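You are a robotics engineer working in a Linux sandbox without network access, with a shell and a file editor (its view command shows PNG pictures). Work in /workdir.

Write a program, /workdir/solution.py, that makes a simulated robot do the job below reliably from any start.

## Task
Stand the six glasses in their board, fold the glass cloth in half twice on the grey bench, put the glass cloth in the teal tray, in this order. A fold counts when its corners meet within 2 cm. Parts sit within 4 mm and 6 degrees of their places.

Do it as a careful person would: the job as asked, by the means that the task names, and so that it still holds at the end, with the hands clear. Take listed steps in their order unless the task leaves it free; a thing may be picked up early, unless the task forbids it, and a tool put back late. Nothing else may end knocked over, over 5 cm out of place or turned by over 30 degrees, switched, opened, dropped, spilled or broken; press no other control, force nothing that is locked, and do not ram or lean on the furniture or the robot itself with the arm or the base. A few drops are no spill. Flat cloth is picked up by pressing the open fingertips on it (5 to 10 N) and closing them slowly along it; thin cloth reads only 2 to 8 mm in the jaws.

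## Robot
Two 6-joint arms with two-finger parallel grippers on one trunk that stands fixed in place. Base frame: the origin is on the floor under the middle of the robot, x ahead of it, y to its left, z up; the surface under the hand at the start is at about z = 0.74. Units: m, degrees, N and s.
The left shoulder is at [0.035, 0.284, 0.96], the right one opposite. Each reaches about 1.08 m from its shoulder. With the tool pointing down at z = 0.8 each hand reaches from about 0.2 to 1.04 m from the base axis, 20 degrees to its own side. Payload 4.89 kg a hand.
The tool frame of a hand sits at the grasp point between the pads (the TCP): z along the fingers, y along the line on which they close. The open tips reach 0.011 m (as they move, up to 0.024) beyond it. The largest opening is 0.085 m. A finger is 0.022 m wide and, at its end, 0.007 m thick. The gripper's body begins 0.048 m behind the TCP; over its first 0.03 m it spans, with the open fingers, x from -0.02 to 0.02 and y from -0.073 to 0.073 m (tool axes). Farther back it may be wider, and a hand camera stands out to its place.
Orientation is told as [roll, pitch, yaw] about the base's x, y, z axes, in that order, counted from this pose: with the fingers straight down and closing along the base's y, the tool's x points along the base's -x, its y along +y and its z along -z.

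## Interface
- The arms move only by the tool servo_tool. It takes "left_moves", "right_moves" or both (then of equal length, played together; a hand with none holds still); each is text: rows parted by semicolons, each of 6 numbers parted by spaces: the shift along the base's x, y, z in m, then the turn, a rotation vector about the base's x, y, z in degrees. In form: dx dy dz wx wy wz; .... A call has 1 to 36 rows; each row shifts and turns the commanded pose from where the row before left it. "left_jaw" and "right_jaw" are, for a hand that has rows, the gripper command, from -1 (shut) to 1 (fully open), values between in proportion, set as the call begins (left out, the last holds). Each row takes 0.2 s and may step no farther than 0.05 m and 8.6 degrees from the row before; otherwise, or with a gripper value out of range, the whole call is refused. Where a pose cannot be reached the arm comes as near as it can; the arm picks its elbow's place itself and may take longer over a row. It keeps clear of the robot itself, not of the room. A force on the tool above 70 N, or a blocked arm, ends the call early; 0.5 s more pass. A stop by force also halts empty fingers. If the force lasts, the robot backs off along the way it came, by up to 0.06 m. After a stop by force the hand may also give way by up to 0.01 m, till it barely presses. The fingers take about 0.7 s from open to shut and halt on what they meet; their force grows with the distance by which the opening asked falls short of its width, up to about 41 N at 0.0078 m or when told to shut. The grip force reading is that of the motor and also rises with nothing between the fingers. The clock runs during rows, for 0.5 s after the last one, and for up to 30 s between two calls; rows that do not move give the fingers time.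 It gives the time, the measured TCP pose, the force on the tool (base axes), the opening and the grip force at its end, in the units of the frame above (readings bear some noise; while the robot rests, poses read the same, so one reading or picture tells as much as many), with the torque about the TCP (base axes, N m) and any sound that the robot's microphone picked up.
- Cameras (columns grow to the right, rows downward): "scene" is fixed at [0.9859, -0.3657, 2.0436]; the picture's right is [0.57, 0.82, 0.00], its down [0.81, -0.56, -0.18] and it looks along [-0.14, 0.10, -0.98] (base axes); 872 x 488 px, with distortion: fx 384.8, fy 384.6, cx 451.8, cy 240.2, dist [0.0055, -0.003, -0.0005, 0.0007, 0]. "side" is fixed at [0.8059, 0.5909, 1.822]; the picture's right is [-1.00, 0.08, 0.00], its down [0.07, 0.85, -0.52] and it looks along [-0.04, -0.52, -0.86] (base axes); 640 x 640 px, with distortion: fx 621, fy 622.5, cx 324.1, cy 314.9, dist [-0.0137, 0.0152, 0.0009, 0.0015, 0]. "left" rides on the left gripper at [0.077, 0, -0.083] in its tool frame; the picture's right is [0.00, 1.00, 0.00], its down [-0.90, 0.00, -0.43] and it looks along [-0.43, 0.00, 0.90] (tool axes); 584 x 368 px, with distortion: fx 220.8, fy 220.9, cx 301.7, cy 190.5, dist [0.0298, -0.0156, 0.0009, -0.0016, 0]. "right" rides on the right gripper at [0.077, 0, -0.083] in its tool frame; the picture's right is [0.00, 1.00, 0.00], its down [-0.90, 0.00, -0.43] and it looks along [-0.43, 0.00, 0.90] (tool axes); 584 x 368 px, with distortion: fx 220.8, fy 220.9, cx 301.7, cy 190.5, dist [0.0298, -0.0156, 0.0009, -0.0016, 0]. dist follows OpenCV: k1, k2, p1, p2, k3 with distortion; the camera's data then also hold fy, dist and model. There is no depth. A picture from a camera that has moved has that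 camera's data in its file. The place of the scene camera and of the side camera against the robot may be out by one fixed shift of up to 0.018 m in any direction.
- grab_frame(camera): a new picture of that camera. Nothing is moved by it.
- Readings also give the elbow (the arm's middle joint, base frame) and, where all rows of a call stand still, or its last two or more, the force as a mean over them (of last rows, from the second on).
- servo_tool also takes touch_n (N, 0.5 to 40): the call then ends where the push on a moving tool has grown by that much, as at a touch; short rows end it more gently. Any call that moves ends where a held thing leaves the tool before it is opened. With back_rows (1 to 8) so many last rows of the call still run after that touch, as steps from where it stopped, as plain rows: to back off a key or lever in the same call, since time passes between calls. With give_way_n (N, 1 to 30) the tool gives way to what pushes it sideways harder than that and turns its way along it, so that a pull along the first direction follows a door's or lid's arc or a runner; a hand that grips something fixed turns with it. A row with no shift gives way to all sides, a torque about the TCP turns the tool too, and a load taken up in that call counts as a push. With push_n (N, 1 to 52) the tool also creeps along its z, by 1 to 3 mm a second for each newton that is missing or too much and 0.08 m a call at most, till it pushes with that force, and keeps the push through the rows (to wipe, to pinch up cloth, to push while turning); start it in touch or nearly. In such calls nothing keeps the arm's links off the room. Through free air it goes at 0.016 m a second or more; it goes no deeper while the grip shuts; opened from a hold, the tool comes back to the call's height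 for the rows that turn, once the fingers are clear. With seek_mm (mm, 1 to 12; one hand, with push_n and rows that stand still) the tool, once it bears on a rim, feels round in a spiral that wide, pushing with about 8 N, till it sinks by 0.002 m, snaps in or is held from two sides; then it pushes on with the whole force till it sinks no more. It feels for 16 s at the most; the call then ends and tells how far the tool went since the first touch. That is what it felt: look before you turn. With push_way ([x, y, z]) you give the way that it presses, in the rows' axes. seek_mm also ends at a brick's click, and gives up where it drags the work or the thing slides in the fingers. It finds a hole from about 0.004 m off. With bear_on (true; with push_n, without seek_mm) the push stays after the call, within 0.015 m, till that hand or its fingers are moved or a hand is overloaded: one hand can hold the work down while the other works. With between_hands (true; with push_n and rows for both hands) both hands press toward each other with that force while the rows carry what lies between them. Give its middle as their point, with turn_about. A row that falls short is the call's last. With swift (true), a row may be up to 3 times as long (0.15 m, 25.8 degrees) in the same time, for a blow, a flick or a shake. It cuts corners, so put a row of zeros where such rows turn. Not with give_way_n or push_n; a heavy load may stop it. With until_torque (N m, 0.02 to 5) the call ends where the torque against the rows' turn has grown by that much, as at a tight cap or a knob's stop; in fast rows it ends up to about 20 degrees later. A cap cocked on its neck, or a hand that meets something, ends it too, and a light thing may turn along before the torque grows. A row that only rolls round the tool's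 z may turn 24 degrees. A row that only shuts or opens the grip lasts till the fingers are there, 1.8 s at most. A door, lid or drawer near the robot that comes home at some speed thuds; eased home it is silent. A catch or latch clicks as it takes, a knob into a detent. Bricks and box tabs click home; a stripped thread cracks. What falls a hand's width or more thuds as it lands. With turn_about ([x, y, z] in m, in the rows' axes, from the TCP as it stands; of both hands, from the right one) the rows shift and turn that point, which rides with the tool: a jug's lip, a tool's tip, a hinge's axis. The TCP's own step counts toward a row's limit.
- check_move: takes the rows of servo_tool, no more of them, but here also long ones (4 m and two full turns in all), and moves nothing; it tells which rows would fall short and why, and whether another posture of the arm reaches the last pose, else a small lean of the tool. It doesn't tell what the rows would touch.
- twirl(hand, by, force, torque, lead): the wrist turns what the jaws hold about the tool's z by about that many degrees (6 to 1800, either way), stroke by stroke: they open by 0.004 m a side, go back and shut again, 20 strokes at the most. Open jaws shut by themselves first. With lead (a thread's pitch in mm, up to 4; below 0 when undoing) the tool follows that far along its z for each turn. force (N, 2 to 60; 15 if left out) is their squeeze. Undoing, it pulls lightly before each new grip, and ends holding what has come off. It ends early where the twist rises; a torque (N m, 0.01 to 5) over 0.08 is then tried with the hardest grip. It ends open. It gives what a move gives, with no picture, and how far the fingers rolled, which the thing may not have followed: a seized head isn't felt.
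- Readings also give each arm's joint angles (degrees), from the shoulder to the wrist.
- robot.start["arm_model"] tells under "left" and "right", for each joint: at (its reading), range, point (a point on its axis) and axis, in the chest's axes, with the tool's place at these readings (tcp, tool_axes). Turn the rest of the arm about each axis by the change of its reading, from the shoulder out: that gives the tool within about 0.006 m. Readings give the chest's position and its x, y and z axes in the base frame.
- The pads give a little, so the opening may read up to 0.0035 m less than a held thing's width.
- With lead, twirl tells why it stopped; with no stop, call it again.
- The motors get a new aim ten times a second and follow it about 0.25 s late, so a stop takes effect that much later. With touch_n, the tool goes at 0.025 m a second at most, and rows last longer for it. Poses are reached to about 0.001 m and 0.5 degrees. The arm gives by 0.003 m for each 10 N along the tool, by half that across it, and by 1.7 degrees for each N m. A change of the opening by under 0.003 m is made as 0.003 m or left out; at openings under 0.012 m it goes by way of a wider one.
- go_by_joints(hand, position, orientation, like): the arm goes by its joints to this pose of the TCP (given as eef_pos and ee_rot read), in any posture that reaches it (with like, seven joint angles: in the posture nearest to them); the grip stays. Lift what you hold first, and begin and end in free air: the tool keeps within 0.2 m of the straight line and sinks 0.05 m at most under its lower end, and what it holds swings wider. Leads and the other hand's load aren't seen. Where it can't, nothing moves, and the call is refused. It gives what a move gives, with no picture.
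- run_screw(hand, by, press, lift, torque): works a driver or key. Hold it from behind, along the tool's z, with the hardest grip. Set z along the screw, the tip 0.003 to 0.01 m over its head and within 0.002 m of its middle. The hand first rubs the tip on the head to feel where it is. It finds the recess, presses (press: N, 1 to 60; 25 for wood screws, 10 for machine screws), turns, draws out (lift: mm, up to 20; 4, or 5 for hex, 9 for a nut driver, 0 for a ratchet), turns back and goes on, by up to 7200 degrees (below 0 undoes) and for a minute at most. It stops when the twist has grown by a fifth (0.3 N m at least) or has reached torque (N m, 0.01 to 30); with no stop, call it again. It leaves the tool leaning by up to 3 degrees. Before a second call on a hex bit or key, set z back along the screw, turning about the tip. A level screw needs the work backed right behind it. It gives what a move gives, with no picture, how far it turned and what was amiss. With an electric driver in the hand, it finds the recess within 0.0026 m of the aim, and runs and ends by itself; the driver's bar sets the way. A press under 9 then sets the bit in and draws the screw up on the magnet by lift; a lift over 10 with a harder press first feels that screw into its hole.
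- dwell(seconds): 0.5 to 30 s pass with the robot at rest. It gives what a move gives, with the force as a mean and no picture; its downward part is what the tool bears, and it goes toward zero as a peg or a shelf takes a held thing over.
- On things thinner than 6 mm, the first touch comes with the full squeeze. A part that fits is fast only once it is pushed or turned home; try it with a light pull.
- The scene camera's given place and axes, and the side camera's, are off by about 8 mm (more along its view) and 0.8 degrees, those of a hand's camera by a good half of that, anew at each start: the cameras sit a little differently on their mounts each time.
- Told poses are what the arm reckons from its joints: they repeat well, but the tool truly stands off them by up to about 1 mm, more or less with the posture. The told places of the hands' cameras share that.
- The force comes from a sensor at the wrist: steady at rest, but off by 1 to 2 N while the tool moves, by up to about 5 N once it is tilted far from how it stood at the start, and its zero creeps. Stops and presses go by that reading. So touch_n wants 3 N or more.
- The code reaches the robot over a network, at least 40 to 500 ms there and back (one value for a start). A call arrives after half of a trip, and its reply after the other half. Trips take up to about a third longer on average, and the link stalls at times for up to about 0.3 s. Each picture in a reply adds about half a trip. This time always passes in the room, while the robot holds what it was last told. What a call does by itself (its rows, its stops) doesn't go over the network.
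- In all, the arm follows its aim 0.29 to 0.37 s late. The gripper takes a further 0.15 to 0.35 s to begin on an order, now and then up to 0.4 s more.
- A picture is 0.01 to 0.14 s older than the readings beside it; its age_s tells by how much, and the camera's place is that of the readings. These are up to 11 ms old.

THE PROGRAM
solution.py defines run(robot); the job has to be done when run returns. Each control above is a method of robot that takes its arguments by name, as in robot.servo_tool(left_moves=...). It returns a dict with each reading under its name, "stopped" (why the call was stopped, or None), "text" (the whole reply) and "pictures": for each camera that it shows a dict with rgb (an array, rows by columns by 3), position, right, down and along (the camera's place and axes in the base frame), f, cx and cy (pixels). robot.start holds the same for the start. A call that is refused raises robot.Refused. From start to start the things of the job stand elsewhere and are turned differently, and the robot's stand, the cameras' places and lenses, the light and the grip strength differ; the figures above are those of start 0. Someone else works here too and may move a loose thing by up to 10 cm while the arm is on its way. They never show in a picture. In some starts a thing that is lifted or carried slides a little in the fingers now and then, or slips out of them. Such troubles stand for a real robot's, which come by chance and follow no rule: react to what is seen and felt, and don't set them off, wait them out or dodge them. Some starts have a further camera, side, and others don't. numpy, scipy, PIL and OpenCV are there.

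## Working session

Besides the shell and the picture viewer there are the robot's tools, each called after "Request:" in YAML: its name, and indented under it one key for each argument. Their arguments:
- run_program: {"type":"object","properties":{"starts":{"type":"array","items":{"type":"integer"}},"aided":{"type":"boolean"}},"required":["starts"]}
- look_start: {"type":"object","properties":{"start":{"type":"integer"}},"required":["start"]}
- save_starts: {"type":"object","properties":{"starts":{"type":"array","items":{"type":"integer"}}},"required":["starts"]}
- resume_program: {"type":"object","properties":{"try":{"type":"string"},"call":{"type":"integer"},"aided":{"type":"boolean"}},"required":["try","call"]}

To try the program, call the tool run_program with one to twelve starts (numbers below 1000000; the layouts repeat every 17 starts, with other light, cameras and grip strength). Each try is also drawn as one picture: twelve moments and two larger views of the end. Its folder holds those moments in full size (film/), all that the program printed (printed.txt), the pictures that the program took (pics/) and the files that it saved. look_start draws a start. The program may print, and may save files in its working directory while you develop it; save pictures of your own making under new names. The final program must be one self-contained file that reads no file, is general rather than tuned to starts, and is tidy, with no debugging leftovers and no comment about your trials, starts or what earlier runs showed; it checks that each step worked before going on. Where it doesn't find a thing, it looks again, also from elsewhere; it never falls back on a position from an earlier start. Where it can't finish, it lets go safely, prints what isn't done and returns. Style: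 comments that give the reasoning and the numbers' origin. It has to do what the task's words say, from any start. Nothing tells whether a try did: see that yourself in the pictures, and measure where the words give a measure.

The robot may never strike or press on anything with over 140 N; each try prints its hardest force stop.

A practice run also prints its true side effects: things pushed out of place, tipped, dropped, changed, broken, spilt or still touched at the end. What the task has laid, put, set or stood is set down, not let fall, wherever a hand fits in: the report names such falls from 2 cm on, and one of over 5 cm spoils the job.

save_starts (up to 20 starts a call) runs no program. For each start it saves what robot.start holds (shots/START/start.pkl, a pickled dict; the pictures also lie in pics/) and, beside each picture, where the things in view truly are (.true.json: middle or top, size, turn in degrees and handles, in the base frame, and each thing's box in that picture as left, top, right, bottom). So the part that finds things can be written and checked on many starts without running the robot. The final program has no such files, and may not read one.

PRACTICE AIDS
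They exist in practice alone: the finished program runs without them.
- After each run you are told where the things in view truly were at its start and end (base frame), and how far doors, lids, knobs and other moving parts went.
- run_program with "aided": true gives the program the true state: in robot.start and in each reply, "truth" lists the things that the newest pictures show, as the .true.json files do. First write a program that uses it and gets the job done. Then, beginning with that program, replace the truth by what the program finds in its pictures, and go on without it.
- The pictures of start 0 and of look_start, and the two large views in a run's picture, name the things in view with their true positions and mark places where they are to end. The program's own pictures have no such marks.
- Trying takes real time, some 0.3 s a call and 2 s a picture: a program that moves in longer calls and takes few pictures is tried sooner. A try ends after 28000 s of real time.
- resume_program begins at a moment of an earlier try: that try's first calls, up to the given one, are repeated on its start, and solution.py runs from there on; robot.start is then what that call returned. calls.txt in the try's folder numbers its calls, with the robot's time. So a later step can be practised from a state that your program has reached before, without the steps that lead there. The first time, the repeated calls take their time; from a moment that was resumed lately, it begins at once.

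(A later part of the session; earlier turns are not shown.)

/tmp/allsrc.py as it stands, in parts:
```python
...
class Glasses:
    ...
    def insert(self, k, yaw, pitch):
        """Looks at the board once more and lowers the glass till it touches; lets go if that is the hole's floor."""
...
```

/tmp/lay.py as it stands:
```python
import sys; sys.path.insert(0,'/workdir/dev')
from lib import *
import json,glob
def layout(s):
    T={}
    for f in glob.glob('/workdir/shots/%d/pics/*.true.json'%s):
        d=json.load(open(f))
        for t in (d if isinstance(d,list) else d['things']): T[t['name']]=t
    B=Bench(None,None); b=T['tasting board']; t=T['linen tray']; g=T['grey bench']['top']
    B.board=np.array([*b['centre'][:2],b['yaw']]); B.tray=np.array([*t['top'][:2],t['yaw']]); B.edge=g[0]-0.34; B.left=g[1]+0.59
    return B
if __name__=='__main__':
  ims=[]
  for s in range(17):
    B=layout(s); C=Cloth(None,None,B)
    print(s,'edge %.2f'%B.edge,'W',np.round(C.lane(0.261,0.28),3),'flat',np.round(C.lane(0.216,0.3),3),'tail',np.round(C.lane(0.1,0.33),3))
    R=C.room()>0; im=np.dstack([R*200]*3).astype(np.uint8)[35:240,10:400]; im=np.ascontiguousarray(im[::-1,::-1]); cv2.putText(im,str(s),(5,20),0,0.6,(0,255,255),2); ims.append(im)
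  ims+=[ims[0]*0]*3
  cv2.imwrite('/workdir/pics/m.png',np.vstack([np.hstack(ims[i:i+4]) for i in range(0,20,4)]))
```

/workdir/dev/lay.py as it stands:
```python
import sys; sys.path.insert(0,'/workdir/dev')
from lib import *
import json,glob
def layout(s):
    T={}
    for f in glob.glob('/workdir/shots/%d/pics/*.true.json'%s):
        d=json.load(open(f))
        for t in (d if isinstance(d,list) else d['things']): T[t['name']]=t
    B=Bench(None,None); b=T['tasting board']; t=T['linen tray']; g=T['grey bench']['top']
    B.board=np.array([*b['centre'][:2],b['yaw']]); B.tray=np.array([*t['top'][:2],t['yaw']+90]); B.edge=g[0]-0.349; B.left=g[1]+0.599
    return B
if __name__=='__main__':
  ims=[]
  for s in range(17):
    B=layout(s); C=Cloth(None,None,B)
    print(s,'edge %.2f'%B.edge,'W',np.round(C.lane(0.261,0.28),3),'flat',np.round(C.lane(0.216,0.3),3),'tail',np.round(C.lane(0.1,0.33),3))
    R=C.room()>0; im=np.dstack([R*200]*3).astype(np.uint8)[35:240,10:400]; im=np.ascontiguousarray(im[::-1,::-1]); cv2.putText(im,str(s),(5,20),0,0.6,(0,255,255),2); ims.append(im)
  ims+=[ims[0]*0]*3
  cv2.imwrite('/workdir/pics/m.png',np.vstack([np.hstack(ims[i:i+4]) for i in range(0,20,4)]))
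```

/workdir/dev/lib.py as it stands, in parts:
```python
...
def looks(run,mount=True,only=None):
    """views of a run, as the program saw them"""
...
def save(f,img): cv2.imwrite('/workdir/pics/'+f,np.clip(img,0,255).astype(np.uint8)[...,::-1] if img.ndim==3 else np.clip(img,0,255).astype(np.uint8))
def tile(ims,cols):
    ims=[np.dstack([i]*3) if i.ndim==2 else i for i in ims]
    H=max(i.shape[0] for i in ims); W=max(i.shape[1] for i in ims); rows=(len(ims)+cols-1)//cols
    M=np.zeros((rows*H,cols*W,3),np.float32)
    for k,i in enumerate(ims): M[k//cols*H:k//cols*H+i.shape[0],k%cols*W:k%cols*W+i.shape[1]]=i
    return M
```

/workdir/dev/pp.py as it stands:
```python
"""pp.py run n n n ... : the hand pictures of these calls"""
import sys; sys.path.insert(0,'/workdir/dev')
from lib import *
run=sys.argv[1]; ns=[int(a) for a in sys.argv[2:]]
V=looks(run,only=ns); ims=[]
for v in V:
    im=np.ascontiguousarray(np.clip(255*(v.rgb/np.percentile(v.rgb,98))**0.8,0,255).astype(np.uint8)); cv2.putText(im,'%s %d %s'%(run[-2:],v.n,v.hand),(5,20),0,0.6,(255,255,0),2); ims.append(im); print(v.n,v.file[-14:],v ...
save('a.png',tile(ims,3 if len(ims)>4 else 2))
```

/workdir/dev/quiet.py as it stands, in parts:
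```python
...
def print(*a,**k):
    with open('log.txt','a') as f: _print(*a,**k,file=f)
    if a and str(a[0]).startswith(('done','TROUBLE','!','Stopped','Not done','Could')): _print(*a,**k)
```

```bash
cd /workdir && for s in 115 104 118 111; do echo "== $s"; awk '/drawn gaps/{p=1} p' runs/072_start$s/log.txt | grep -v "oversize\|pusher\|moved?\|under\|risen\|stray\|^  packet\|glass\|hole" | sed 's/ real=[0-9]*//; s/ open [0-9.]*//' | cut -c1-135 | head -24; done
```

```text
== 115
[215 t=390] drawn gaps [ 1 -2  4]@[0.451 0.624] [-2 -6 10]@[0.45  0.197] top 0.765 
[222 t=405] found gaps [ 0 -2  5]@[0.451 0.623] [-1 -6 10]@[0.449 0.197] top 0.753 
  strip [0.4445 0.189 ] [0.444 0.622] 0.433 overhang 0.023
  faces 2.40 mm [0.5021 0.5824 0.7567]
[234 t=421] shut gaps [-3  0  1]@[0.461 0.614] [-1 -5 11]@[0.449 0.198] top 0.777 
[236 t=427] over x[ 3  2 -3 -2] y[ 4 -2 -4  2] z[ 16  15 -11 -21] 3D 37 2D 9 at [0.451 0.196 0.762] top 0.786 
[241 t=435] found x[ 0  3 -2 -1] y[ 3 -6  0  4] z[ 6  2  1 -8] 3D 15 2D 11 at [0.449 0.193 0.749] top 0.769 
  stands out -0.018
[248 t=445] slid x[-2  3 -2  1] y[ 3 -6  0  4] z[ 6  3  2 -9] 3D 16 2D 10 at [0.421 0.184 0.744] top 0.768 
[251 t=448] found x[-2  3 -2  1] y[ 3 -6  0  4] z[ 6  3  2 -9] 3D 16 2D 10 at [0.421 0.184 0.744] top 0.768 
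  stands out 0.013
[258 t=457] slid x[-10  -5  -3  17] y[ 2 -8 -1  7] z[  8   8  -4 -10] 3D 33 2D 27 at [0.412 0.19  0.725] top 0.767 
[261 t=460] found x[-10  -5  -3  17] y[ 2 -8 -1  7] z[  8   8  -4 -10] 3D 33 2D 27 at [0.412 0.19  0.725] top 0.767 
  stands out 0.031
  tray [ 0.0001 -0.0003 -0.0203] 0.9921259842519685
  faces 4.50 mm [0.4316 0.228  0.7614]
[276 t=483] shut x[-13  -4  -5  23] y[ 5 -8  2  2] z[  5   8   0 -13] 3D 40 2D 36 at [0.42  0.22  0.773] top 0.781 
[278 t=487] hung x[-12  -3  -6  19] y[ 6 -4  1 -3] z[  5  11   1 -17] 3D 39 2D 32 at [0.456 0.302 1.006] top 1.017 
[282 t=502] laid x[-10   3  -2   8] y[-11  -4  -5  19] z[  5  10   1 -16] 3D 40 2D 34 at [ 0.83  -0.456  0.783] top 0.793 
[285 t=507] free x[-8  6  0  0] y[-10  -7  -7  23] z[ 4  7 -3 -9] 3D 36 2D 34 at [ 0.84  -0.466  0.778] top 0.785 
[288 t=511] found x[-8  6  0  0] y[-10  -7  -7  23] z[ 4  7 -3 -9] 3D 36 2D 34 at [ 0.84  -0.466  0.778] top 0.785 
rectangle 0.39

  stock {0, 1, 2, 3, 4, 5} 0 []
== 104
[237 t=501] drawn gaps [-6  3  9]@[0.453 0.675] [ 0 -1  7]@[0.449 0.243] top 0.769 
[244 t=518] found gaps [-6  4  9]@[0.453 0.674] [ 0 -1  8]@[0.45  0.244] top 0.758 
  strip [0.4487 0.2415] [0.4492 0.6755] 0.434 overhang 0.027
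  faces 2.80 mm [0.5071 0.6321 0.7567]
[256 t=536] shut gaps [-13  -1   6]@[0.468 0.665] [ 0 -1  8]@[0.45  0.244] top 0.779 
[258 t=543] over x[ 2 13 -8 -8] y[ 4  9 -6 -7] z[ 15  25 -25 -17] 3D 56 2D 26 at [0.458 0.25  0.766] top 0.791 
[263 t=552] found x[ 0  6 -3 -4] y[ 2  2 -1 -2] z[ 0  7 -8  0] 3D 18 2D 11 at [0.453 0.246 0.749] top 0.757 
  stands out -0.022
[270 t=564] slid x[-2  2  5 -6] y[ 3  2 -2 -3] z[  2  10 -11   0] 3D 21 2D 11 at [0.416 0.24  0.739] top 0.755 
[273 t=568] found x[-2  2  5 -6] y[ 3  2 -2 -3] z[  2  10 -11   0] 3D 21 2D 11 at [0.416 0.24  0.739] top 0.755 
  stands out 0.021
  tray [-0.      0.0001  0.0602] 0.9871794871794872
  faces 4.40 mm [0.4327 0.2809 0.7614]
[288 t=593] shut x[-1  0  2 -2] y[ 0  1  2 -3] z[ 1  1 -4  2] 3D 9 2D 6 at [0.43  0.256 0.778] top 0.78 
[290 t=598] hung x[-1  0  1 -1] y[ 0  1  1 -2] z[ 2  0 -4  3] 3D 8 2D 4 at [0.485 0.337 1.006] top 1.009 
[294 t=613] laid x[ 0 -3  0  3] y[ 0  1  1 -1] z[ 1  0 -5  2] 3D 8 2D 6 at [ 0.772 -0.386  0.787] top 0.789 
[297 t=618] free x[-1 -1  0  3] y[ 1  8 -8  0] z[ 0  2 -2 -1] 3D 17 2D 16 at [ 0.792 -0.415  0.753] top 0.771 
[300 t=622] found x[-1 -1  0  3] y[ 1  8 -8  0] z[ 0  2 -2 -1] 3D 17 2D 16 at [ 0.792 -0.415  0.753] top 0.771 
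rectangle 0.43

  stock {0, 1, 2, 3, 4, 5} 0 []
GLASSES 307
The job is done.
done 308 638.4
== 118
[217 t=410] drawn gaps [3 7 9]@[0.551 0.473] [-3  6  1]@[0.549 0.04 ] top 0.764 
[224 t=425] found gaps [ 3  9 11]@[0.551 0.474] [-4  6  1]@[0.549 0.04 ] top 0.751 
  strip [0.5488 0.0393] [0.5488 0.4718] 0.432 overhang 0.023
  faces 2.40 mm [0.6068 0.432  0.7567]
[236 t=441] shut gaps [0 2 6]@[0.558 0.465] [-4  6  1]@[0.549 0.04 ] top 0.777 
[238 t=447] over x[ 1 -1  2 -2] y[ -4  16 -10  -4] z[  6  25 -16 -15] 3D 49 2D 26 at [0.551 0.042 0.757] top 0.782 
[243 t=455] found x[ 1 -2  2 -1] y[-1 10 -7 -1] z[ 6 11 -9 -8] 3D 27 2D 17 at [0.55 0.04 0.75] top 0.761 
  stands out -0.015
[250 t=465] slid x[ 1 -3  2 -1] y[-1  9 -6 -1] z[ 5 10 -9 -8] 3D 25 2D 16 at [0.525 0.034 0.75 ] top 0.76 
[253 t=468] found x[ 1 -3  2 -1] y[-1  9 -6 -1] z[ 5 10 -9 -8] 3D 25 2D 16 at [0.525 0.034 0.75 ] top 0.76 
  stands out 0.013
[260 t=477] slid x[ 0 -4  3  0] y[-2  9 -7 -1] z[  8  12 -10  -9] 3D 28 2D 17 at [0.518 0.034 0.747] top 0.759 
[263 t=480] found x[ 0 -4  3  0] y[-2  9 -7 -1] z[  8  12 -10  -9] 3D 28 2D 17 at [0.518 0.034 0.747] top 0.759 
  stands out 0.019
  tray [-0.0002  0.0004 -0.0279] 0.9842931937172775
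  faces 4.00 mm [0.5326 0.0716 0.7614]
[278 t=503] shut x[ 1 -5  5 -1] y[-3  4 -1 -1] z[ 2  0 -3  0] 3D 12 2D 11 at [0.527 0.05  0.778] top 0.78 
[280 t=507] hung x[ 1 -5  4 -1] y[-3  5 -2 -1] z[ 3 -1 -3  1] 3D 12 2D 11 at [0.578 0.136 1.014] top 1.017 
[284 t=520] laid x[ 2 -7  3  0] y[ 2 -6  5 -1] z[ 3 -1 -3  0] 3D 15 2D 15 at [ 0.805 -0.529  0.786] top 0.789 
[287 t=524] free x[ 3 -9  5  2] y[ 0 -3  3 -1] z[ 3  9 -6 -6] 3D 21 2D 15 at [ 0.823 -0.542  0.751] top 0.763 
[290 t=529] found x[ 3 -9  5  2] y[ 0 -3  3 -1] z[ 3  9 -6 -6] 3D 21 2D 15 at [ 0.823 -0.542  0.751] top 0.763 
rectangle 0.37
  spot [ 1.158 -0.402] 0.00
  stock {0, 1, 2, 3, 4, 5} 0 []
== 111
[324 t=711] drawn gaps [-8 11  4]@[0.509 0.034] [-3 -6  1]@[0.497 0.465] top 0.767 
[331 t=727] found gaps [-8 11  3]@[0.509 0.034] [-4 -6  1]@[0.496 0.463] top 0.756 
  strip [0.4959 0.043 ] [0.493  0.4755] 0.433 overhang 0.027
  faces 2.50 mm [0.5513 0.4322 0.7567]
[343 t=745] shut gaps [-8 11  3]@[0.509 0.034] [-2  2  8]@[0.506 0.46 ] top 0.777 
[345 t=752] over x[ 6 -2 -2 -1] y[-14  -3   3  13] z[-19 -15  15  19] 3D 48 2D 29 at [0.503 0.048 0.76 ] top 0.779 
[350 t=761] found x[ 6 -3 -1 -3] y[-11   0   1   9] z[-8 -3  5  7] 3D 27 2D 22 at [0.502 0.044 0.749] top 0.759 
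  stands out -0.020
[357 t=772] slid x[13 -1 -4 -6] y[-10  -1   2  10] z[-10  -7   7   9] 3D 33 2D 28 at [0.458 0.052 0.736] top 0.758 
[360 t=776] found x[13 -1 -4 -6] y[-10  -1   2  10] z[-10  -7   7   9] 3D 33 2D 28 at [0.458 0.052 0.736] top 0.758 
  stands out 0.026
  tray [ 0.0003 -0.0001  0.0591] 0.99375
  faces 3.90 mm [0.4842 0.0869 0.7614]
[375 t=803] shut x[11 -3 -3 -5] y[-4  0 -1  6] z[-3  0  2  0] 3D 19 2D 19 at [0.467 0.07  0.779] top 0.781 
[377 t=808] hung x[ 9 -3 -2 -5] y[-6 -1 -1  7] z[-4  1  3 -1] 3D 19 2D 18 at [0.521 0.152 1.015] top 1.018 
[381 t=823] laid x[ 2  1  1 -4] y[ 12  -1  -2 -10] z[-4  2  3 -2] 3D 23 2D 23 at [ 0.88  -0.517  0.79 ] top 0.793 
[384 t=827] free x[ 4  5  1 -9] y[ 10   1  -2 -10] z[-8 -2  5  5] 3D 27 2D 24 at [ 0.911 -0.522  0.753] top 0.768 
[387 t=833] found x[ 4  5  1 -9] y[ 10   1  -2 -10] z[-8 -2  5  5] 3D 27 2D 24 at [ 0.911 -0.522  0.753] top 0.768 
rectangle 0.32
  spot [ 1.114 -0.374] 0.00
  stock {0, 1, 2, 3, 4, 5} 0 []
GLASSES 394
The job is done.
done 395 853.7
```

View /workdir/runs/072_start115/film.png

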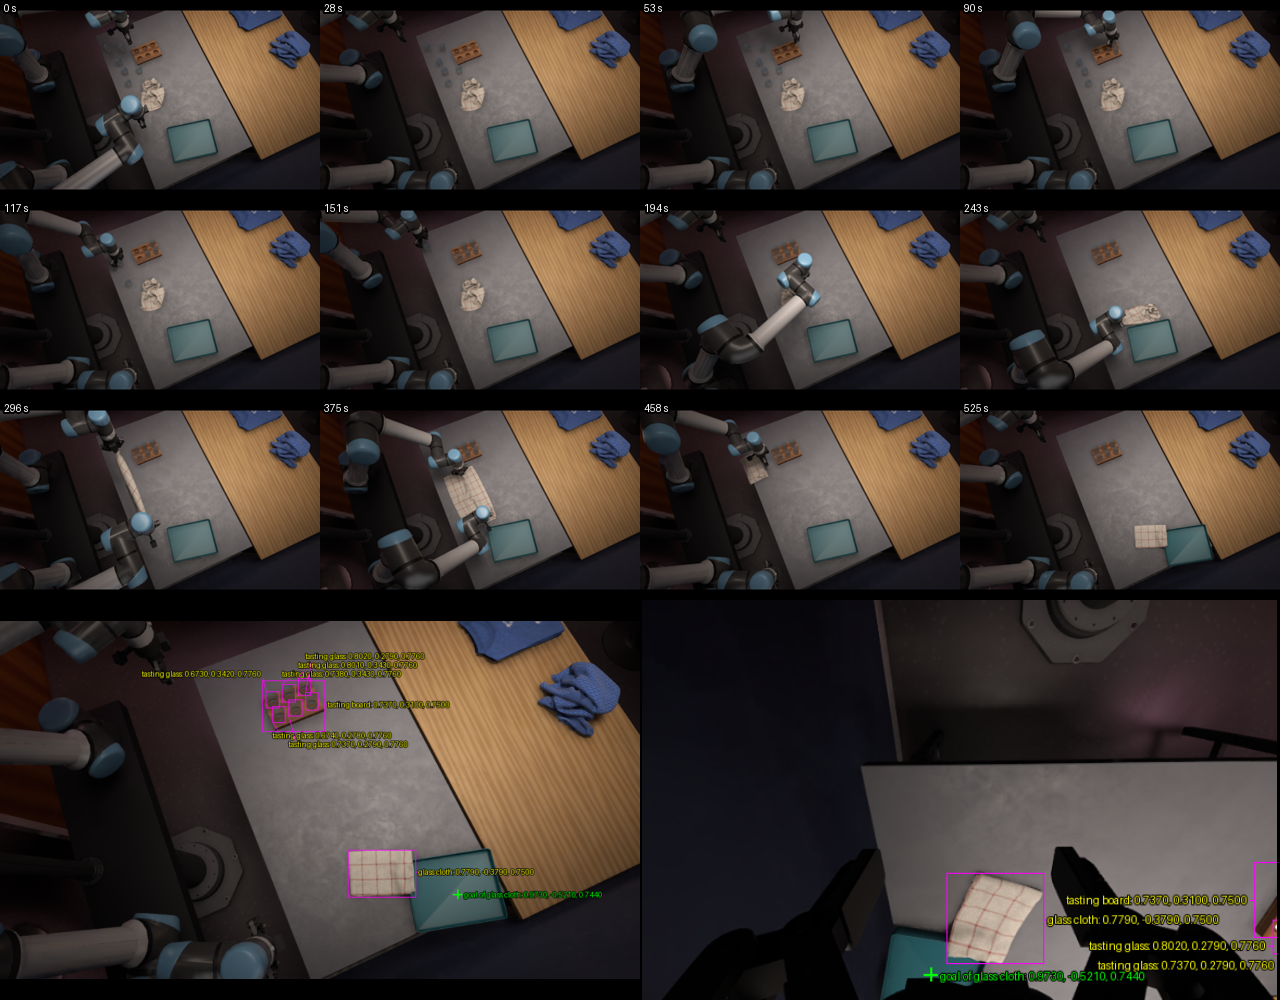

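```bash
cd /workdir && for s in 102 107 109 110 112 105 114; do echo "== $s"; awk '/drawn gaps/{p=1} p' runs/072_start$s/log.txt | grep "found gaps\|found x\|^  packet\|stray\|anew\|mishap\|free\|faces\|shut x\|oversize" | sed 's/ real=[0-9]*//; s/ open [0-9.]*//; s/  */ /g' | cut -c1-125 | awk '/oversize|stray|packet/{k=k" "$0; next} /anew/{print "      "k} {k=""; print}' | head -16; done
```

```text
== 102
[302 t=572] found gaps [-1 0 5]@[0.504 0.037] [-1 -3 4]@[0.498 0.47 ] top 0.758 
 faces 2.40 mm [0.5571 0.4325 0.7567]
[321 t=602] found x[ 0 2 -1 -2] y[-6 -6 5 6] z[ 1 -3 2 0] 3D 13 2D 13 at [0.502 0.043 0.744] top 0.766 
        packet [0.4975 0.0428] beyond [0.003 0. ] off [-0.0007 0.0026]  oversize [185 182 183 4 3 2 0 0 -1 0 -1 -1 -1]
!anew from 2
[341 t=651] found x[-20 -9 -1 30] y[ 19 24 -35 -7] z[ 4 4 -5 -4] 3D 60 2D 60 at [ 0.809 -0.274 0.746] top 0.796 
[365 t=705] found gaps [ 19 -11 24]@[ 0.928 -0.325] [-15 -10 11]@[ 0.977 -0.277] top 0.802 
== 107
[229 t=422] found gaps [ -3 -11 2]@[0.502 0.527] [ 1 0 13]@[0.498 0.091] top 0.754 
 faces 2.70 mm [0.553 0.4806 0.7567]
[248 t=452] found x[ 9 -4 -2 -3] y[-6 1 2 4] z[ 0 3 1 -6] 3D 17 2D 16 at [0.5 0.087 0.746] top 0.762 
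[258 t=465] found x[ 6 -7 -4 4] y[-6 0 0 7] z[ 5 6 1 -12] 3D 22 2D 14 at [0.468 0.079 0.739] top 0.758 
[268 t=477] found x[ -2 -10 -1 11] y[-6 1 0 5] z[11 3 -4 -8] 3D 26 2D 21 at [0.462 0.079 0.724] top 0.758 
 faces 3.60 mm [0.4824 0.1074 0.7614]
[283 t=500] shut x[ -2 -14 3 13] y[-5 4 9 -9] z[ 20 16 7 -43] 3D 66 2D 30 at [0.466 0.096 0.76 ] top 0.78 
[292 t=522] free gaps [ 6 10 2]@[ 0.893 -0.509] [-188 175 25]@[ 0.708 -0.329] top 0.788 
[301 t=532] found gaps [ 6 10 2]@[ 0.893 -0.509] [-188 175 25]@[ 0.708 -0.329] top 0.788 
        packet [ 0.8878 -0.522 ] beyond [0.001 0. ] off None  oversize [65 63 61 59 59 59 57 56 52 49 46 42 39]
!anew from 2
[321 t=580] found gaps [ 12 -12 0]@[ 0.941 -0.323] [ 14 -70 5]@[ 0.599 -0.279] top 0.802 
!mishap stopped in row 12 (right hand): the held thing left the tool
[338 t=611] found gaps [ 13 -13 0]@[ 0.918 -0.328] [ 55 -20 6]@[ 0.653 -0.295] top 0.8 
[428 t=800] found gaps [-4 12 10]@[0.504 0.085] [-5 -8 9]@[0.504 0.515] top 0.769 
 faces 2.40 mm [0.5553 0.4806 0.7567]
== 109
[223 t=433] found gaps [-2 8 2]@[0.447 0.188] [-1 -1 6]@[0.448 0.621] top 0.749 
 faces 3.20 mm [0.5059 0.5828 0.7567]
[242 t=465] found x[ 1 -1 -1 2] y[-2 6 -4 -1] z[-2 -2 4 1] 3D 12 2D 10 at [0.446 0.189 0.743] top 0.763 
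[252 t=478] found x[ 1 -1 -2 2] y[-2 6 -4 -1] z[-2 -2 4 1] 3D 12 2D 10 at [0.424 0.19 0.743] top 0.763 
[262 t=491] found x[ 1 -1 -2 2] y[-2 7 -3 -1] z[-2 -2 4 1] 3D 12 2D 10 at [0.422 0.19 0.743] top 0.763 
 faces 3.20 mm [0.4328 0.2151 0.7614]
[277 t=515] shut x[ 2 2 -4 0] y[ 0 11 -7 -4] z[ 0 -11 8 4] 3D 27 2D 19 at [0.432 0.203 0.768] top 0.776 
[286 t=538] free gaps [ 0 -1 1]@[ 0.83 -0.472] [260 -85 6]@[ 0.57 -0.393] top 0.786 
[292 t=546] found gaps [ 0 -1 1]@[ 0.83 -0.472] [260 -85 6]@[ 0.57 -0.393] top 0.786 
        packet [ 0.8322 -0.4847] beyond [0. 0.] off None  oversize [53 53 55 58 59 58 56 55 55 59 61 58 53]
!anew from 2
[395 t=773] found gaps [-1 9 5]@[0.459 0.186] [-3 9 6]@[0.453 0.609] top 0.767 
 faces 8.40 mm [0.5026 0.5828 0.7567]
[414 t=805] found gaps [-3 9 6]@[0.459 0.186] [ 37 -157 9]@[0.426 0.349] top 0.789 
        packet [0.4632 0.1862] beyond [0. 0.002] off [ 0.0126 -0.0043]  oversize [61 57 52 52 46 44 42 39 38 35 30 26 19]
!anew from 2
== 110
[222 t=542] found gaps [ 2 3 12]@[0.597 0.572] [ 0 -2 2]@[0.598 0.143] top 0.748 
 faces 2.70 mm [0.6519 0.5321 0.7567]
[241 t=581] found x[ 1 2 -2 -1] y[-7 -8 6 8] z[10 -3 -2 -4] 3D 21 2D 16 at [0.599 0.135 0.745] top 0.761 
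[251 t=599] found x[-6 -3 0 10] y[-8 -7 6 9] z[ 11 5 -3 -11] 3D 32 2D 23 at [0.558 0.137 0.725] top 0.757 
 faces 2.70 mm [0.5835 0.1615 0.7614]
[266 t=630] shut x[-6 -3 4 4] y[-5 -6 17 -7] z[ 23 21 2 -45] 3D 69 2D 24 at [0.563 0.154 0.759] top 0.782 
[275 t=655] free gaps [-2 -3 5]@[ 0.903 -0.417] [-16 -2 3]@[ 0.556 -0.388] top 0.768 
[284 t=669] found gaps [-2 -3 5]@[ 0.903 -0.417] [-16 -2 3]@[ 0.556 -0.388] top 0.768 
        packet [ 0.9071 -0.414 ] beyond [0. 0.] off None  oversize [103 102 103 102 104 103 104 104 104 104 104 104 104]
!anew from 2
[310 t=740] found gaps [27 17 0]@[ 0.921 -0.115] [-61 36 1]@[ 1.13 -0.263] top 0.81 
!mishap the cloth has moved
[322 t=764] found gaps [27 17 0]@[ 0.921 -0.115] [-61 36 1]@[ 1.13 -0.263] top 0.81 
!mishap the cloth has moved
[334 t=787] found gaps [27 17 0]@[ 0.921 -0.115] [-61 36 1]@[ 1.13 -0.263] top 0.81 
== 112
[267 t=502] found gaps [-1 -1 7]@[0.45 0.472] [ 3 -1 14]@[0.447 0.04 ] top 0.755 
 faces 3.00 mm [0.5013 0.432 0.7567]
[286 t=533] found x[ 5 0 -1 -3] y[-1 -1 -1 2] z[ 8 1 -1 -9] 3D 19 2D 9 at [0.45 0.038 0.75 ] top 0.759 
[296 t=546] found x[-6 -4 -4 13] y[-1 -1 -2 3] z[ 14 1 -1 -15] 3D 35 2D 19 at [0.409 0.038 0.728] top 0.755 
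 faces 3.30 mm [0.4324 0.07 0.7614]
[311 t=569] shut x[-2 -5 -1 7] y[ 2 4 5 -12] z[ 15 13 10 -37] 3D 54 2D 19 at [0.412 0.054 0.766] top 0.781 
[320 t=591] free gaps [ 0 2 10]@[ 0.737 -0.6 ] [-217 142 27]@[ 0.521 -0.455] top 0.785 
[329 t=601] found gaps [ 0 2 10]@[ 0.737 -0.6 ] [-217 142 27]@[ 0.521 -0.455] top 0.785 
        packet [ 0.7356 -0.6056] beyond [0. 0.] off None  oversize [72 70 69 68 64 63 60 56 56 52 49 47 40]
!anew from 2
[349 t=649] found gaps [15 14 1]@[ 0.864 -0.391] [ 6 9 15]@[ 0.577 -0.342] top 0.799 
[440 t=826] found gaps [-1 4 6]@[0.45 0.469] [ 2 1 13]@[0.448 0.04 ] top 0.754 
 faces 3.00 mm [0.5013 0.432 0.7567]
[459 t=855] found x[ 3 -1 -1 -2] y[-2 -6 3 5] z[11 1 -2 -9] 3D 22 2D 11 at [0.448 0.035 0.75 ] top 0.762 
[469 t=868] found x[ 2 -2 -1 2] y[-2 -6 3 6] z[ 14 1 -2 -14] 3D 29 2D 13 at [0.417 0.039 0.746] top 0.762 
[479 t=880] found x[ 1 -3 -2 4] y[-2 -6 3 5] z[ 15 0 -3 -14] 3D 30 2D 13 at [0.414 0.039 0.744] top 0.761 
== 105
[286 t=561] found gaps [1 0 6]@[0.545 0.571] [ 1 -4 2]@[0.545 0.141] top 0.749 
 faces 2.30 mm [0.599 0.5307 0.7567]
[305 t=592] found x[ 0 1 0 -2] y[ 0 -4 0 3] z[ 3 -1 -1 -2] 3D 8 2D 8 at [0.546 0.137 0.743] top 0.755 
[315 t=606] found x[-2 -1 1 0] y[ 1 -4 -1 4] z[ 4 2 -1 -4] 3D 9 2D 7 at [0.509 0.136 0.728] top 0.755 
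 faces 4.00 mm [0.5319 0.1706 0.7614]
[330 t=630] shut x[-4 -3 -1 6] y[-1 -5 -1 6] z[ 4 5 0 -8] 3D 19 2D 14 at [0.515 0.158 0.777] top 0.782 
[339 t=652] free x[-1 5 3 -7] y[-4 -1 1 5] z[ 2 1 -1 -2] 3D 14 2D 13 at [ 0.96 -0.396 0.747] top 0.76 
[342 t=657] found x[-1 5 3 -7] y[-4 -1 1 5] z[ 2 1 -1 -2] 3D 14 2D 13 at [ 0.96 -0.396 0.747] top 0.76 
== 114
[233 t=422] found gaps [ 1 -3 2]@[0.447 0.04 ] [1 1 3]@[0.45 0.472] top 0.75 
 faces 2.40 mm [0.506 0.4319 0.7567]
[252 t=451] found x[-3 -4 4 4] y[-4 -1 3 2] z[-5 -6 8 5] 3D 17 2D 10 at [0.449 0.043 0.748] top 0.756 
[262 t=463] found x[-3 -4 3 3] y[-4 -2 3 1] z[-5 -6 8 4] 3D 16 2D 9 at [0.428 0.038 0.748] top 0.756 
[272 t=475] found x[-2 -3 3 3] y[-4 -1 4 2] z[-6 -7 8 4] 3D 17 2D 9 at [0.427 0.031 0.749] top 0.757 
[282 t=487] found x[ 1 1 -1 0] y[-4 -2 3 2] z[-6 -7 7 5] 3D 15 2D 7 at [0.412 0.032 0.738] top 0.759 
 faces 4.40 mm [0.4334 0.0734 0.7614]
[297 t=509] shut x[-1 2 0 0] y[-2 3 0 -1] z[ 1 -4 2 1] 3D 8 2D 6 at [0.42 0.054 0.78 ] top 0.782 
[306 t=531] free x[ 4 0 -2 -1] y[ 1 2 -2 -1] z[-4 -5 6 3] 3D 12 2D 7 at [ 0.85 -0.532 0.75 ] top 0.759 
[312 t=538] found x[ 4 0 -2 -1] y[ 1 2 -2 -1] z[-4 -5 6 3] 3D 12 2D 7 at [ 0.85 -0.532 0.75 ] top 0.759 
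```

```bash
cd /workdir && python3 dev/pp.py 072_start102 321 >/dev/null; cp pics/a.png /tmp/p1.png; python3 - <<'P'
import sys; sys.path.insert(0,'/workdir/dev')
from lib import *
ims=[]
for run,ns in (('072_start102',[321]),('072_start109',[395,414]),('072_start110',[310,322])):
    for v in looks(run,only=ns)[:2]:
        im=np.ascontiguousarray(np.clip(255*(v.rgb/np.percentile(v.rgb,99))**0.8,0,255).astype(np.uint8)); cv2.putText(im,'%s %d %s'%(run[-3:],v.n,v.hand),(5,20),0,0.6,(255,255,0),2); ims.append(im)
save('a.png',cv2.resize(tile(ims,3),None,fx=0.8,fy=0.8,interpolation=cv2.INTER_AREA))
P
awk '/GLASSES/{p=1} p' runs/072_start117/log.txt | sed 's/ real=[0-9]*//; s/\[\[.*\]\]//' | grep -v "span\|flat?\|lane\|oversize" | cut -c1-110 | head -70 | paste -sd' ' | sed 's/  */ /g' | cut -c1-2600
```

```text
GLASSES 117 tray [-0.0003 -0.0001 -0.1044] 0.9943181818181818 [129 t=254] found open 0.27 top 0.807 corner [ 0.643 -0.0902] -43 moved? gone 0.0 come 35.5 cm2 pinch w35 ['2.4'] hangs 2.4 mm [140 t=288] tail open 0.43 top 0.975 tail [0.7044 0.0252] 103 length 0.332 moved? gone 1.4 come 0.3 cm2 pinch w35 ['4.4'] [163 t=330] taut open 0.19 top 1.079 [167 t=343] drawn open 0.5 top 0.769 [172 t=352] found open 0.49 top 0.769 flaps [ 1. -0.15] 0.383 94.46928126117014 pinch w35 ['2.4', '4.8'] [185 t=376] taut open 0.06 top 1.081 [189 t=388] drawn open 0.76 top 0.76 [194 t=397] found open 0.79 top 0.759 corner [0.6607 0.2568] -6 pinch w35 ['2.4'] hangs 2.0 mm [205 t=432] tail open 0.38 top 0.97 tail [0.7734 0.1182] 71 length 0.335 pinch w35 ['3.2'] [225 t=469] taut open 0.21 top 1.096 [229 t=482] drawn open 0.56 top 0.775 [234 t=490] found open 0.58 top 0.781 flaps [-0.13 1. ] 0.403 99.31650420797689 moved? gone 0.0 come 12.7 cm2 pinch w35 ['8.4', '6.8'] [242 t=510.6] STOP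 stopped in row 5 (right hand): the held thing left the tool; the commanded pose is now t !mishap stopped in row 5 (right hand): the held thing left the tool; [257 t=546] found open 0.24 top 0.798 corner [0.8314 0.1093] 28 moved? gone 2.1 come 9.2 cm2 pinch w35 ['2.0'] hangs 2.0 mm [268 t=572] tail open 0.17 top 0.966 tail [ 0.8859 -0.0513] 114 length 0.137 [277 t=591] found open 0.2 top 0.804 corner [ 0.9189 -0.07 ] 17 moved? gone 0.0 come 7.2 cm2 pinch w35 ['3.6'] !mishap the right hand does not reach [ 0.98 -0.1 ] [300 t=636] found open 0.23 top 0.798 corner [0.7856 0.1928] 21 moved? gone 0.0 come 22.8 cm2 pinch w35 ['2.4'] hangs 2.4 mm [311 t=665] tail open 0.26 top 0.974 tail [ 0.7419 -0.1158] 107 length 0.256 [320 t=684] found open 0.31 top 0.798 corner [ 0.7678 -0.1052] -26 pinch w35 ['2.8'] hangs 2.8 mm [332 t=720] tail open 0.37 top 0.976 tail [ 0.6594 -0.1053] 105 length 0.339 pinch w35 ['2.8'] [352 t=756] taut open 0.17 top 1.085 [356 t=769] drawn open 0.53 top 0.77 [361 t=778] found open 0.55 top 0.767 flaps [-0.6 1. ] 0.418 103.33866792979526 moved? gone 0.0 come 11.9 cm2 pinch w35 ['3.2', '3.2'] [377 t=810] taut open 0.09 top 1.085 [380 t=822.8] STOP stopped in row 19 (right hand): the held thing left the tool; the commanded pose is now !mishap stopped in row 19 (right hand): the held thing left the tool [395 t=859] found open 0.26 top 0.796 Stopped: out of dev time
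```

View /workdir/pics/a.png

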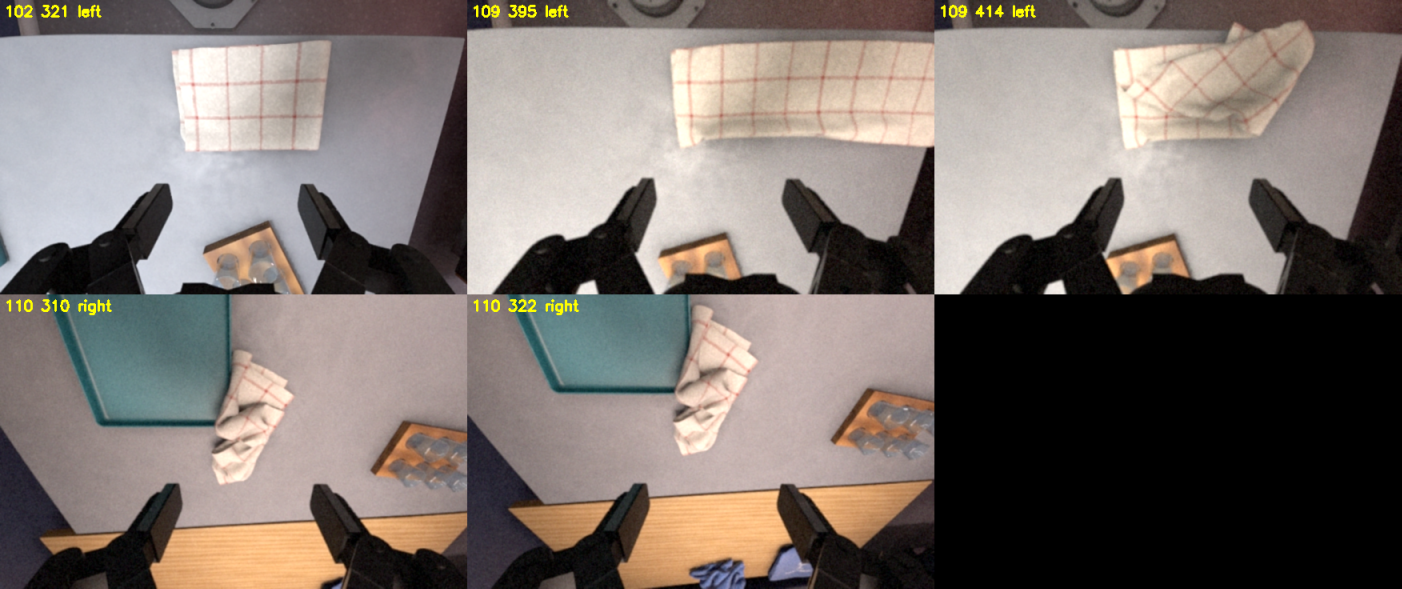

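```bash
cd /workdir && sed -n 1,110p src/20_cam.py; python3 - <<'P'
import sys; sys.path.insert(0,'/workdir/dev')
from lib import *
import lay
v=looks('072_start102',only=[321])[0]
y=np.clip(v.yellow/0.115,0,1.3)/1.3*255; l=np.clip(v.light/2,0,1)*255
save('a.png',np.hstack([y,l]))
print(v.yellow[60:180:30,400:520:20].round(3)); print(v.light[60:180:30,400:520:20].round(2)); print(v.yellow[80:180:30,240:400:30].round(3),v.light[80:180:30,240:400:30].round(2))
P
```

```text
# ---------------------------------------------------------------- the cameras

class View:
    """One picture of a hand's camera, with the camera's place and the picture's colours.

    Colours are told as tints, logarithms of ratios of the channels against those of the bench's grey.
    Shade does not change them: wood reads yellow above 0.6, the cloth about 0.12, a glass about -0.15,
    and the tray reads red far below 0.
    """

    def __init__(self, hand, picture, tool, opening):
        self.hand, self.tool, self.opening = hand, tool, opening
        self.rgb = cv2.GaussianBlur(np.asarray(picture["rgb"])[..., :3].astype(np.float32), (0, 0), 0.6)
        self.focal = np.array([picture["f"], picture.get("fy", picture["f"])], float)
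        self.centre = np.array([picture["cx"], picture["cy"]], float)
        self.dist = np.array(picture.get("dist", np.zeros(5)), float)
        self.told_place = np.array(picture["position"], float)
        told = np.stack([picture["right"], picture["down"], picture["along"]], 1)
        self.told_axes = Rotation.from_matrix(told).as_matrix()
        self.set_mount(np.zeros(6))

    def set_mount(self, mount):
        """Corrects the told place by a shift (m) and a turn (radians) in the camera's axes."""
        self.place = self.told_place + self.told_axes @ mount[:3]
        self.axes = self.told_axes @ Rotation.from_rotvec(mount[3:]).as_matrix()

    def develop(self, grey):
        """Works out the tints, and the pixels that tell something: not black, not the hand's own fingers."""
        balanced = self.rgb / grey
        log = np.log(balanced + 4.0)
        self.yellow = (log[..., 0] + log[..., 1]) / 2 - log[..., 2]
        self.red = log[..., 0] - log[..., 1]
        self.light = balanced.mean(2) / np.percentile(balanced.mean(2), 75)
        self.unhidden = np.ones(self.light.shape, bool)
        self.unhidden[int(0.89 * len(self.light)):] = False         # the palm fills the lowest tenth
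        self.clear = self.unhidden & (cv2.GaussianBlur(self.light, (0, 0), 1.0) > 0.2)
        for box in finger_boxes(self.opening):
            self.hide(self.tool[:3] + np.array(list(itertools.product(*box))) @ axes(self.tool).T)

    def hide(self, vertices, margin=4):
        """Takes the pixels of a convex body, and a margin round it, out of those that count."""
        body = np.zeros(self.light.shape, np.uint8)
        cv2.fillConvexPoly(body, cv2.convexHull(self.project(vertices).astype(np.int32)), 1)
        self.unhidden &= cv2.dilate(body, np.ones((2 * margin + 1,) * 2, np.uint8)) == 0
        self.clear &= self.unhidden

    def project(self, points):
        """Pixels of points; those behind the camera or far outside its field go off the picture."""
        q = (np.asarray(points, float) - self.place) @ self.axes
        depth = np.maximum(q[..., 2], 1e-6)
        x, y = np.clip(q[..., 0] / depth, -9, 9), np.clip(q[..., 1] / depth, -9, 9)
        r2 = np.minimum(x * x + y * y, 3.0)             # the lens model holds to the picture's corners
        k1, k2, p1, p2, k3 = self.dist
        radial = 1 + r2 * (k1 + r2 * (k2 + r2 * k3))
        pixel = np.stack([x * radial + 2 * p1 * x * y + p2 * (r2 + 2 * x * x),
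                          y * radial + p1 * (r2 + 2 * y * y) + 2 * p2 * x * y], -1) * self.focal + self.centre
        return np.where(q[..., 2:] > 1e-3, pixel, -1000.0)

    def shadow(self, points, z=TOP):
        """Where the lines of sight through points meet the level plane at height z."""
        ray = np.asarray(points, float) - self.place
        return self.place[:2] + ray[..., :2] * (z - self.place[2]) / np.minimum(ray[..., 2:], -1e-3)

    @staticmethod
    def sample(image, pixels):
        """Values of an image at pixels; zero off the picture."""
        pixels = np.asarray(pixels, np.float32)
        flat = pixels.reshape(-1, 2)
        count = len(flat)
        flat = np.vstack([flat, np.zeros((1024 - count % 1024, 2), np.float32)]).reshape(-1, 1024, 2)
        got = cv2.remap(np.asarray(image, np.float32), flat, None, cv2.INTER_LINEAR)
        return got.reshape((-1,) + image.shape[2:])[:count].reshape(pixels.shape[:-1] + image.shape[2:])


class Grid:
    """Square cells on a level plane; a map on it has x down its rows and y along its columns."""

    def __init__(self, low, high, cell):
        self.low, self.cell = np.array(low, float), cell
        self.shape = tuple(np.ceil((np.array(high) - self.low) / cell).astype(int))
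        self.xy = np.moveaxis(np.indices(self.shape), 0, -1) * cell + self.low

    def index(self, xy):
        return (np.asarray(xy)[..., :2] - self.low) / self.cell

    def read(self, image, xy, outside=0.0):
        where = np.moveaxis(self.index(xy), -1, 0)
        got = ndimage.map_coordinates(np.asarray(image, np.float32), where.reshape(2, -1), order=1, cval=outside)
        return got.reshape(where.shape[1:])

    def peak(self, image):
        return self.xy[np.unravel_index(np.argmax(image), self.shape)]

    def fill(self, polygon):
        mask = np.zeros(self.shape, np.uint8)
        cv2.fillPoly(mask, [np.round(self.index(polygon)[:, ::-1] * 16).astype(np.int32)], 1, shift=4)
        return mask.astype(bool)

    def depth(self, mask):
        """The distance to a mask's border: above zero inside it, below zero outside."""
        if mask.all() or not mask.any():
            return np.where(mask, 1.0, -1.0)
        return (ndimage.distance_transform_edt(mask) - ndimage.distance_transform_edt(~mask)) * self.cell

    def mosaic(self, views, image_of, z, valid_of=lambda view: view.clear):
        """The mean of the views' images on the plane at height z, and the cells that any of them saw."""
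        total, weight = np.zeros(self.shape), np.zeros(self.shape)
        points = at(self.xy, z)
[[0.168 0.061 0.059 0.069 0.084 0.105]
 [0.192 0.058 0.067 0.064 0.076 0.082]
 [0.188 0.068 0.069 0.05  0.06  0.072]
 [0.172 0.047 0.032 0.043 0.07  0.055]]
[[0.79 0.49 0.48 0.45 0.46 0.49]
 [0.77 0.52 0.51 0.52 0.51 0.5 ]
 [0.79 0.56 0.56 0.56 0.58 0.59]
 [0.92 0.65 0.67 0.67 0.69 0.67]]
[[0.169 0.125 0.133 0.14  0.141 0.167]
 [0.167 0.129 0.133 0.147 0.164 0.168]
 [0.125 0.123 0.138 0.181 0.168 0.155]
 [0.123 0.12  0.127 0.152 0.157 0.144]] [[1.22 1.34 1.19 1.05 0.88 0.78]
 [1.23 1.37 1.19 1.   0.82 0.73]
 [1.36 1.28 1.08 0.91 0.81 0.82]
 [1.23 1.23 1.11 0.93 0.87 0.97]]
```

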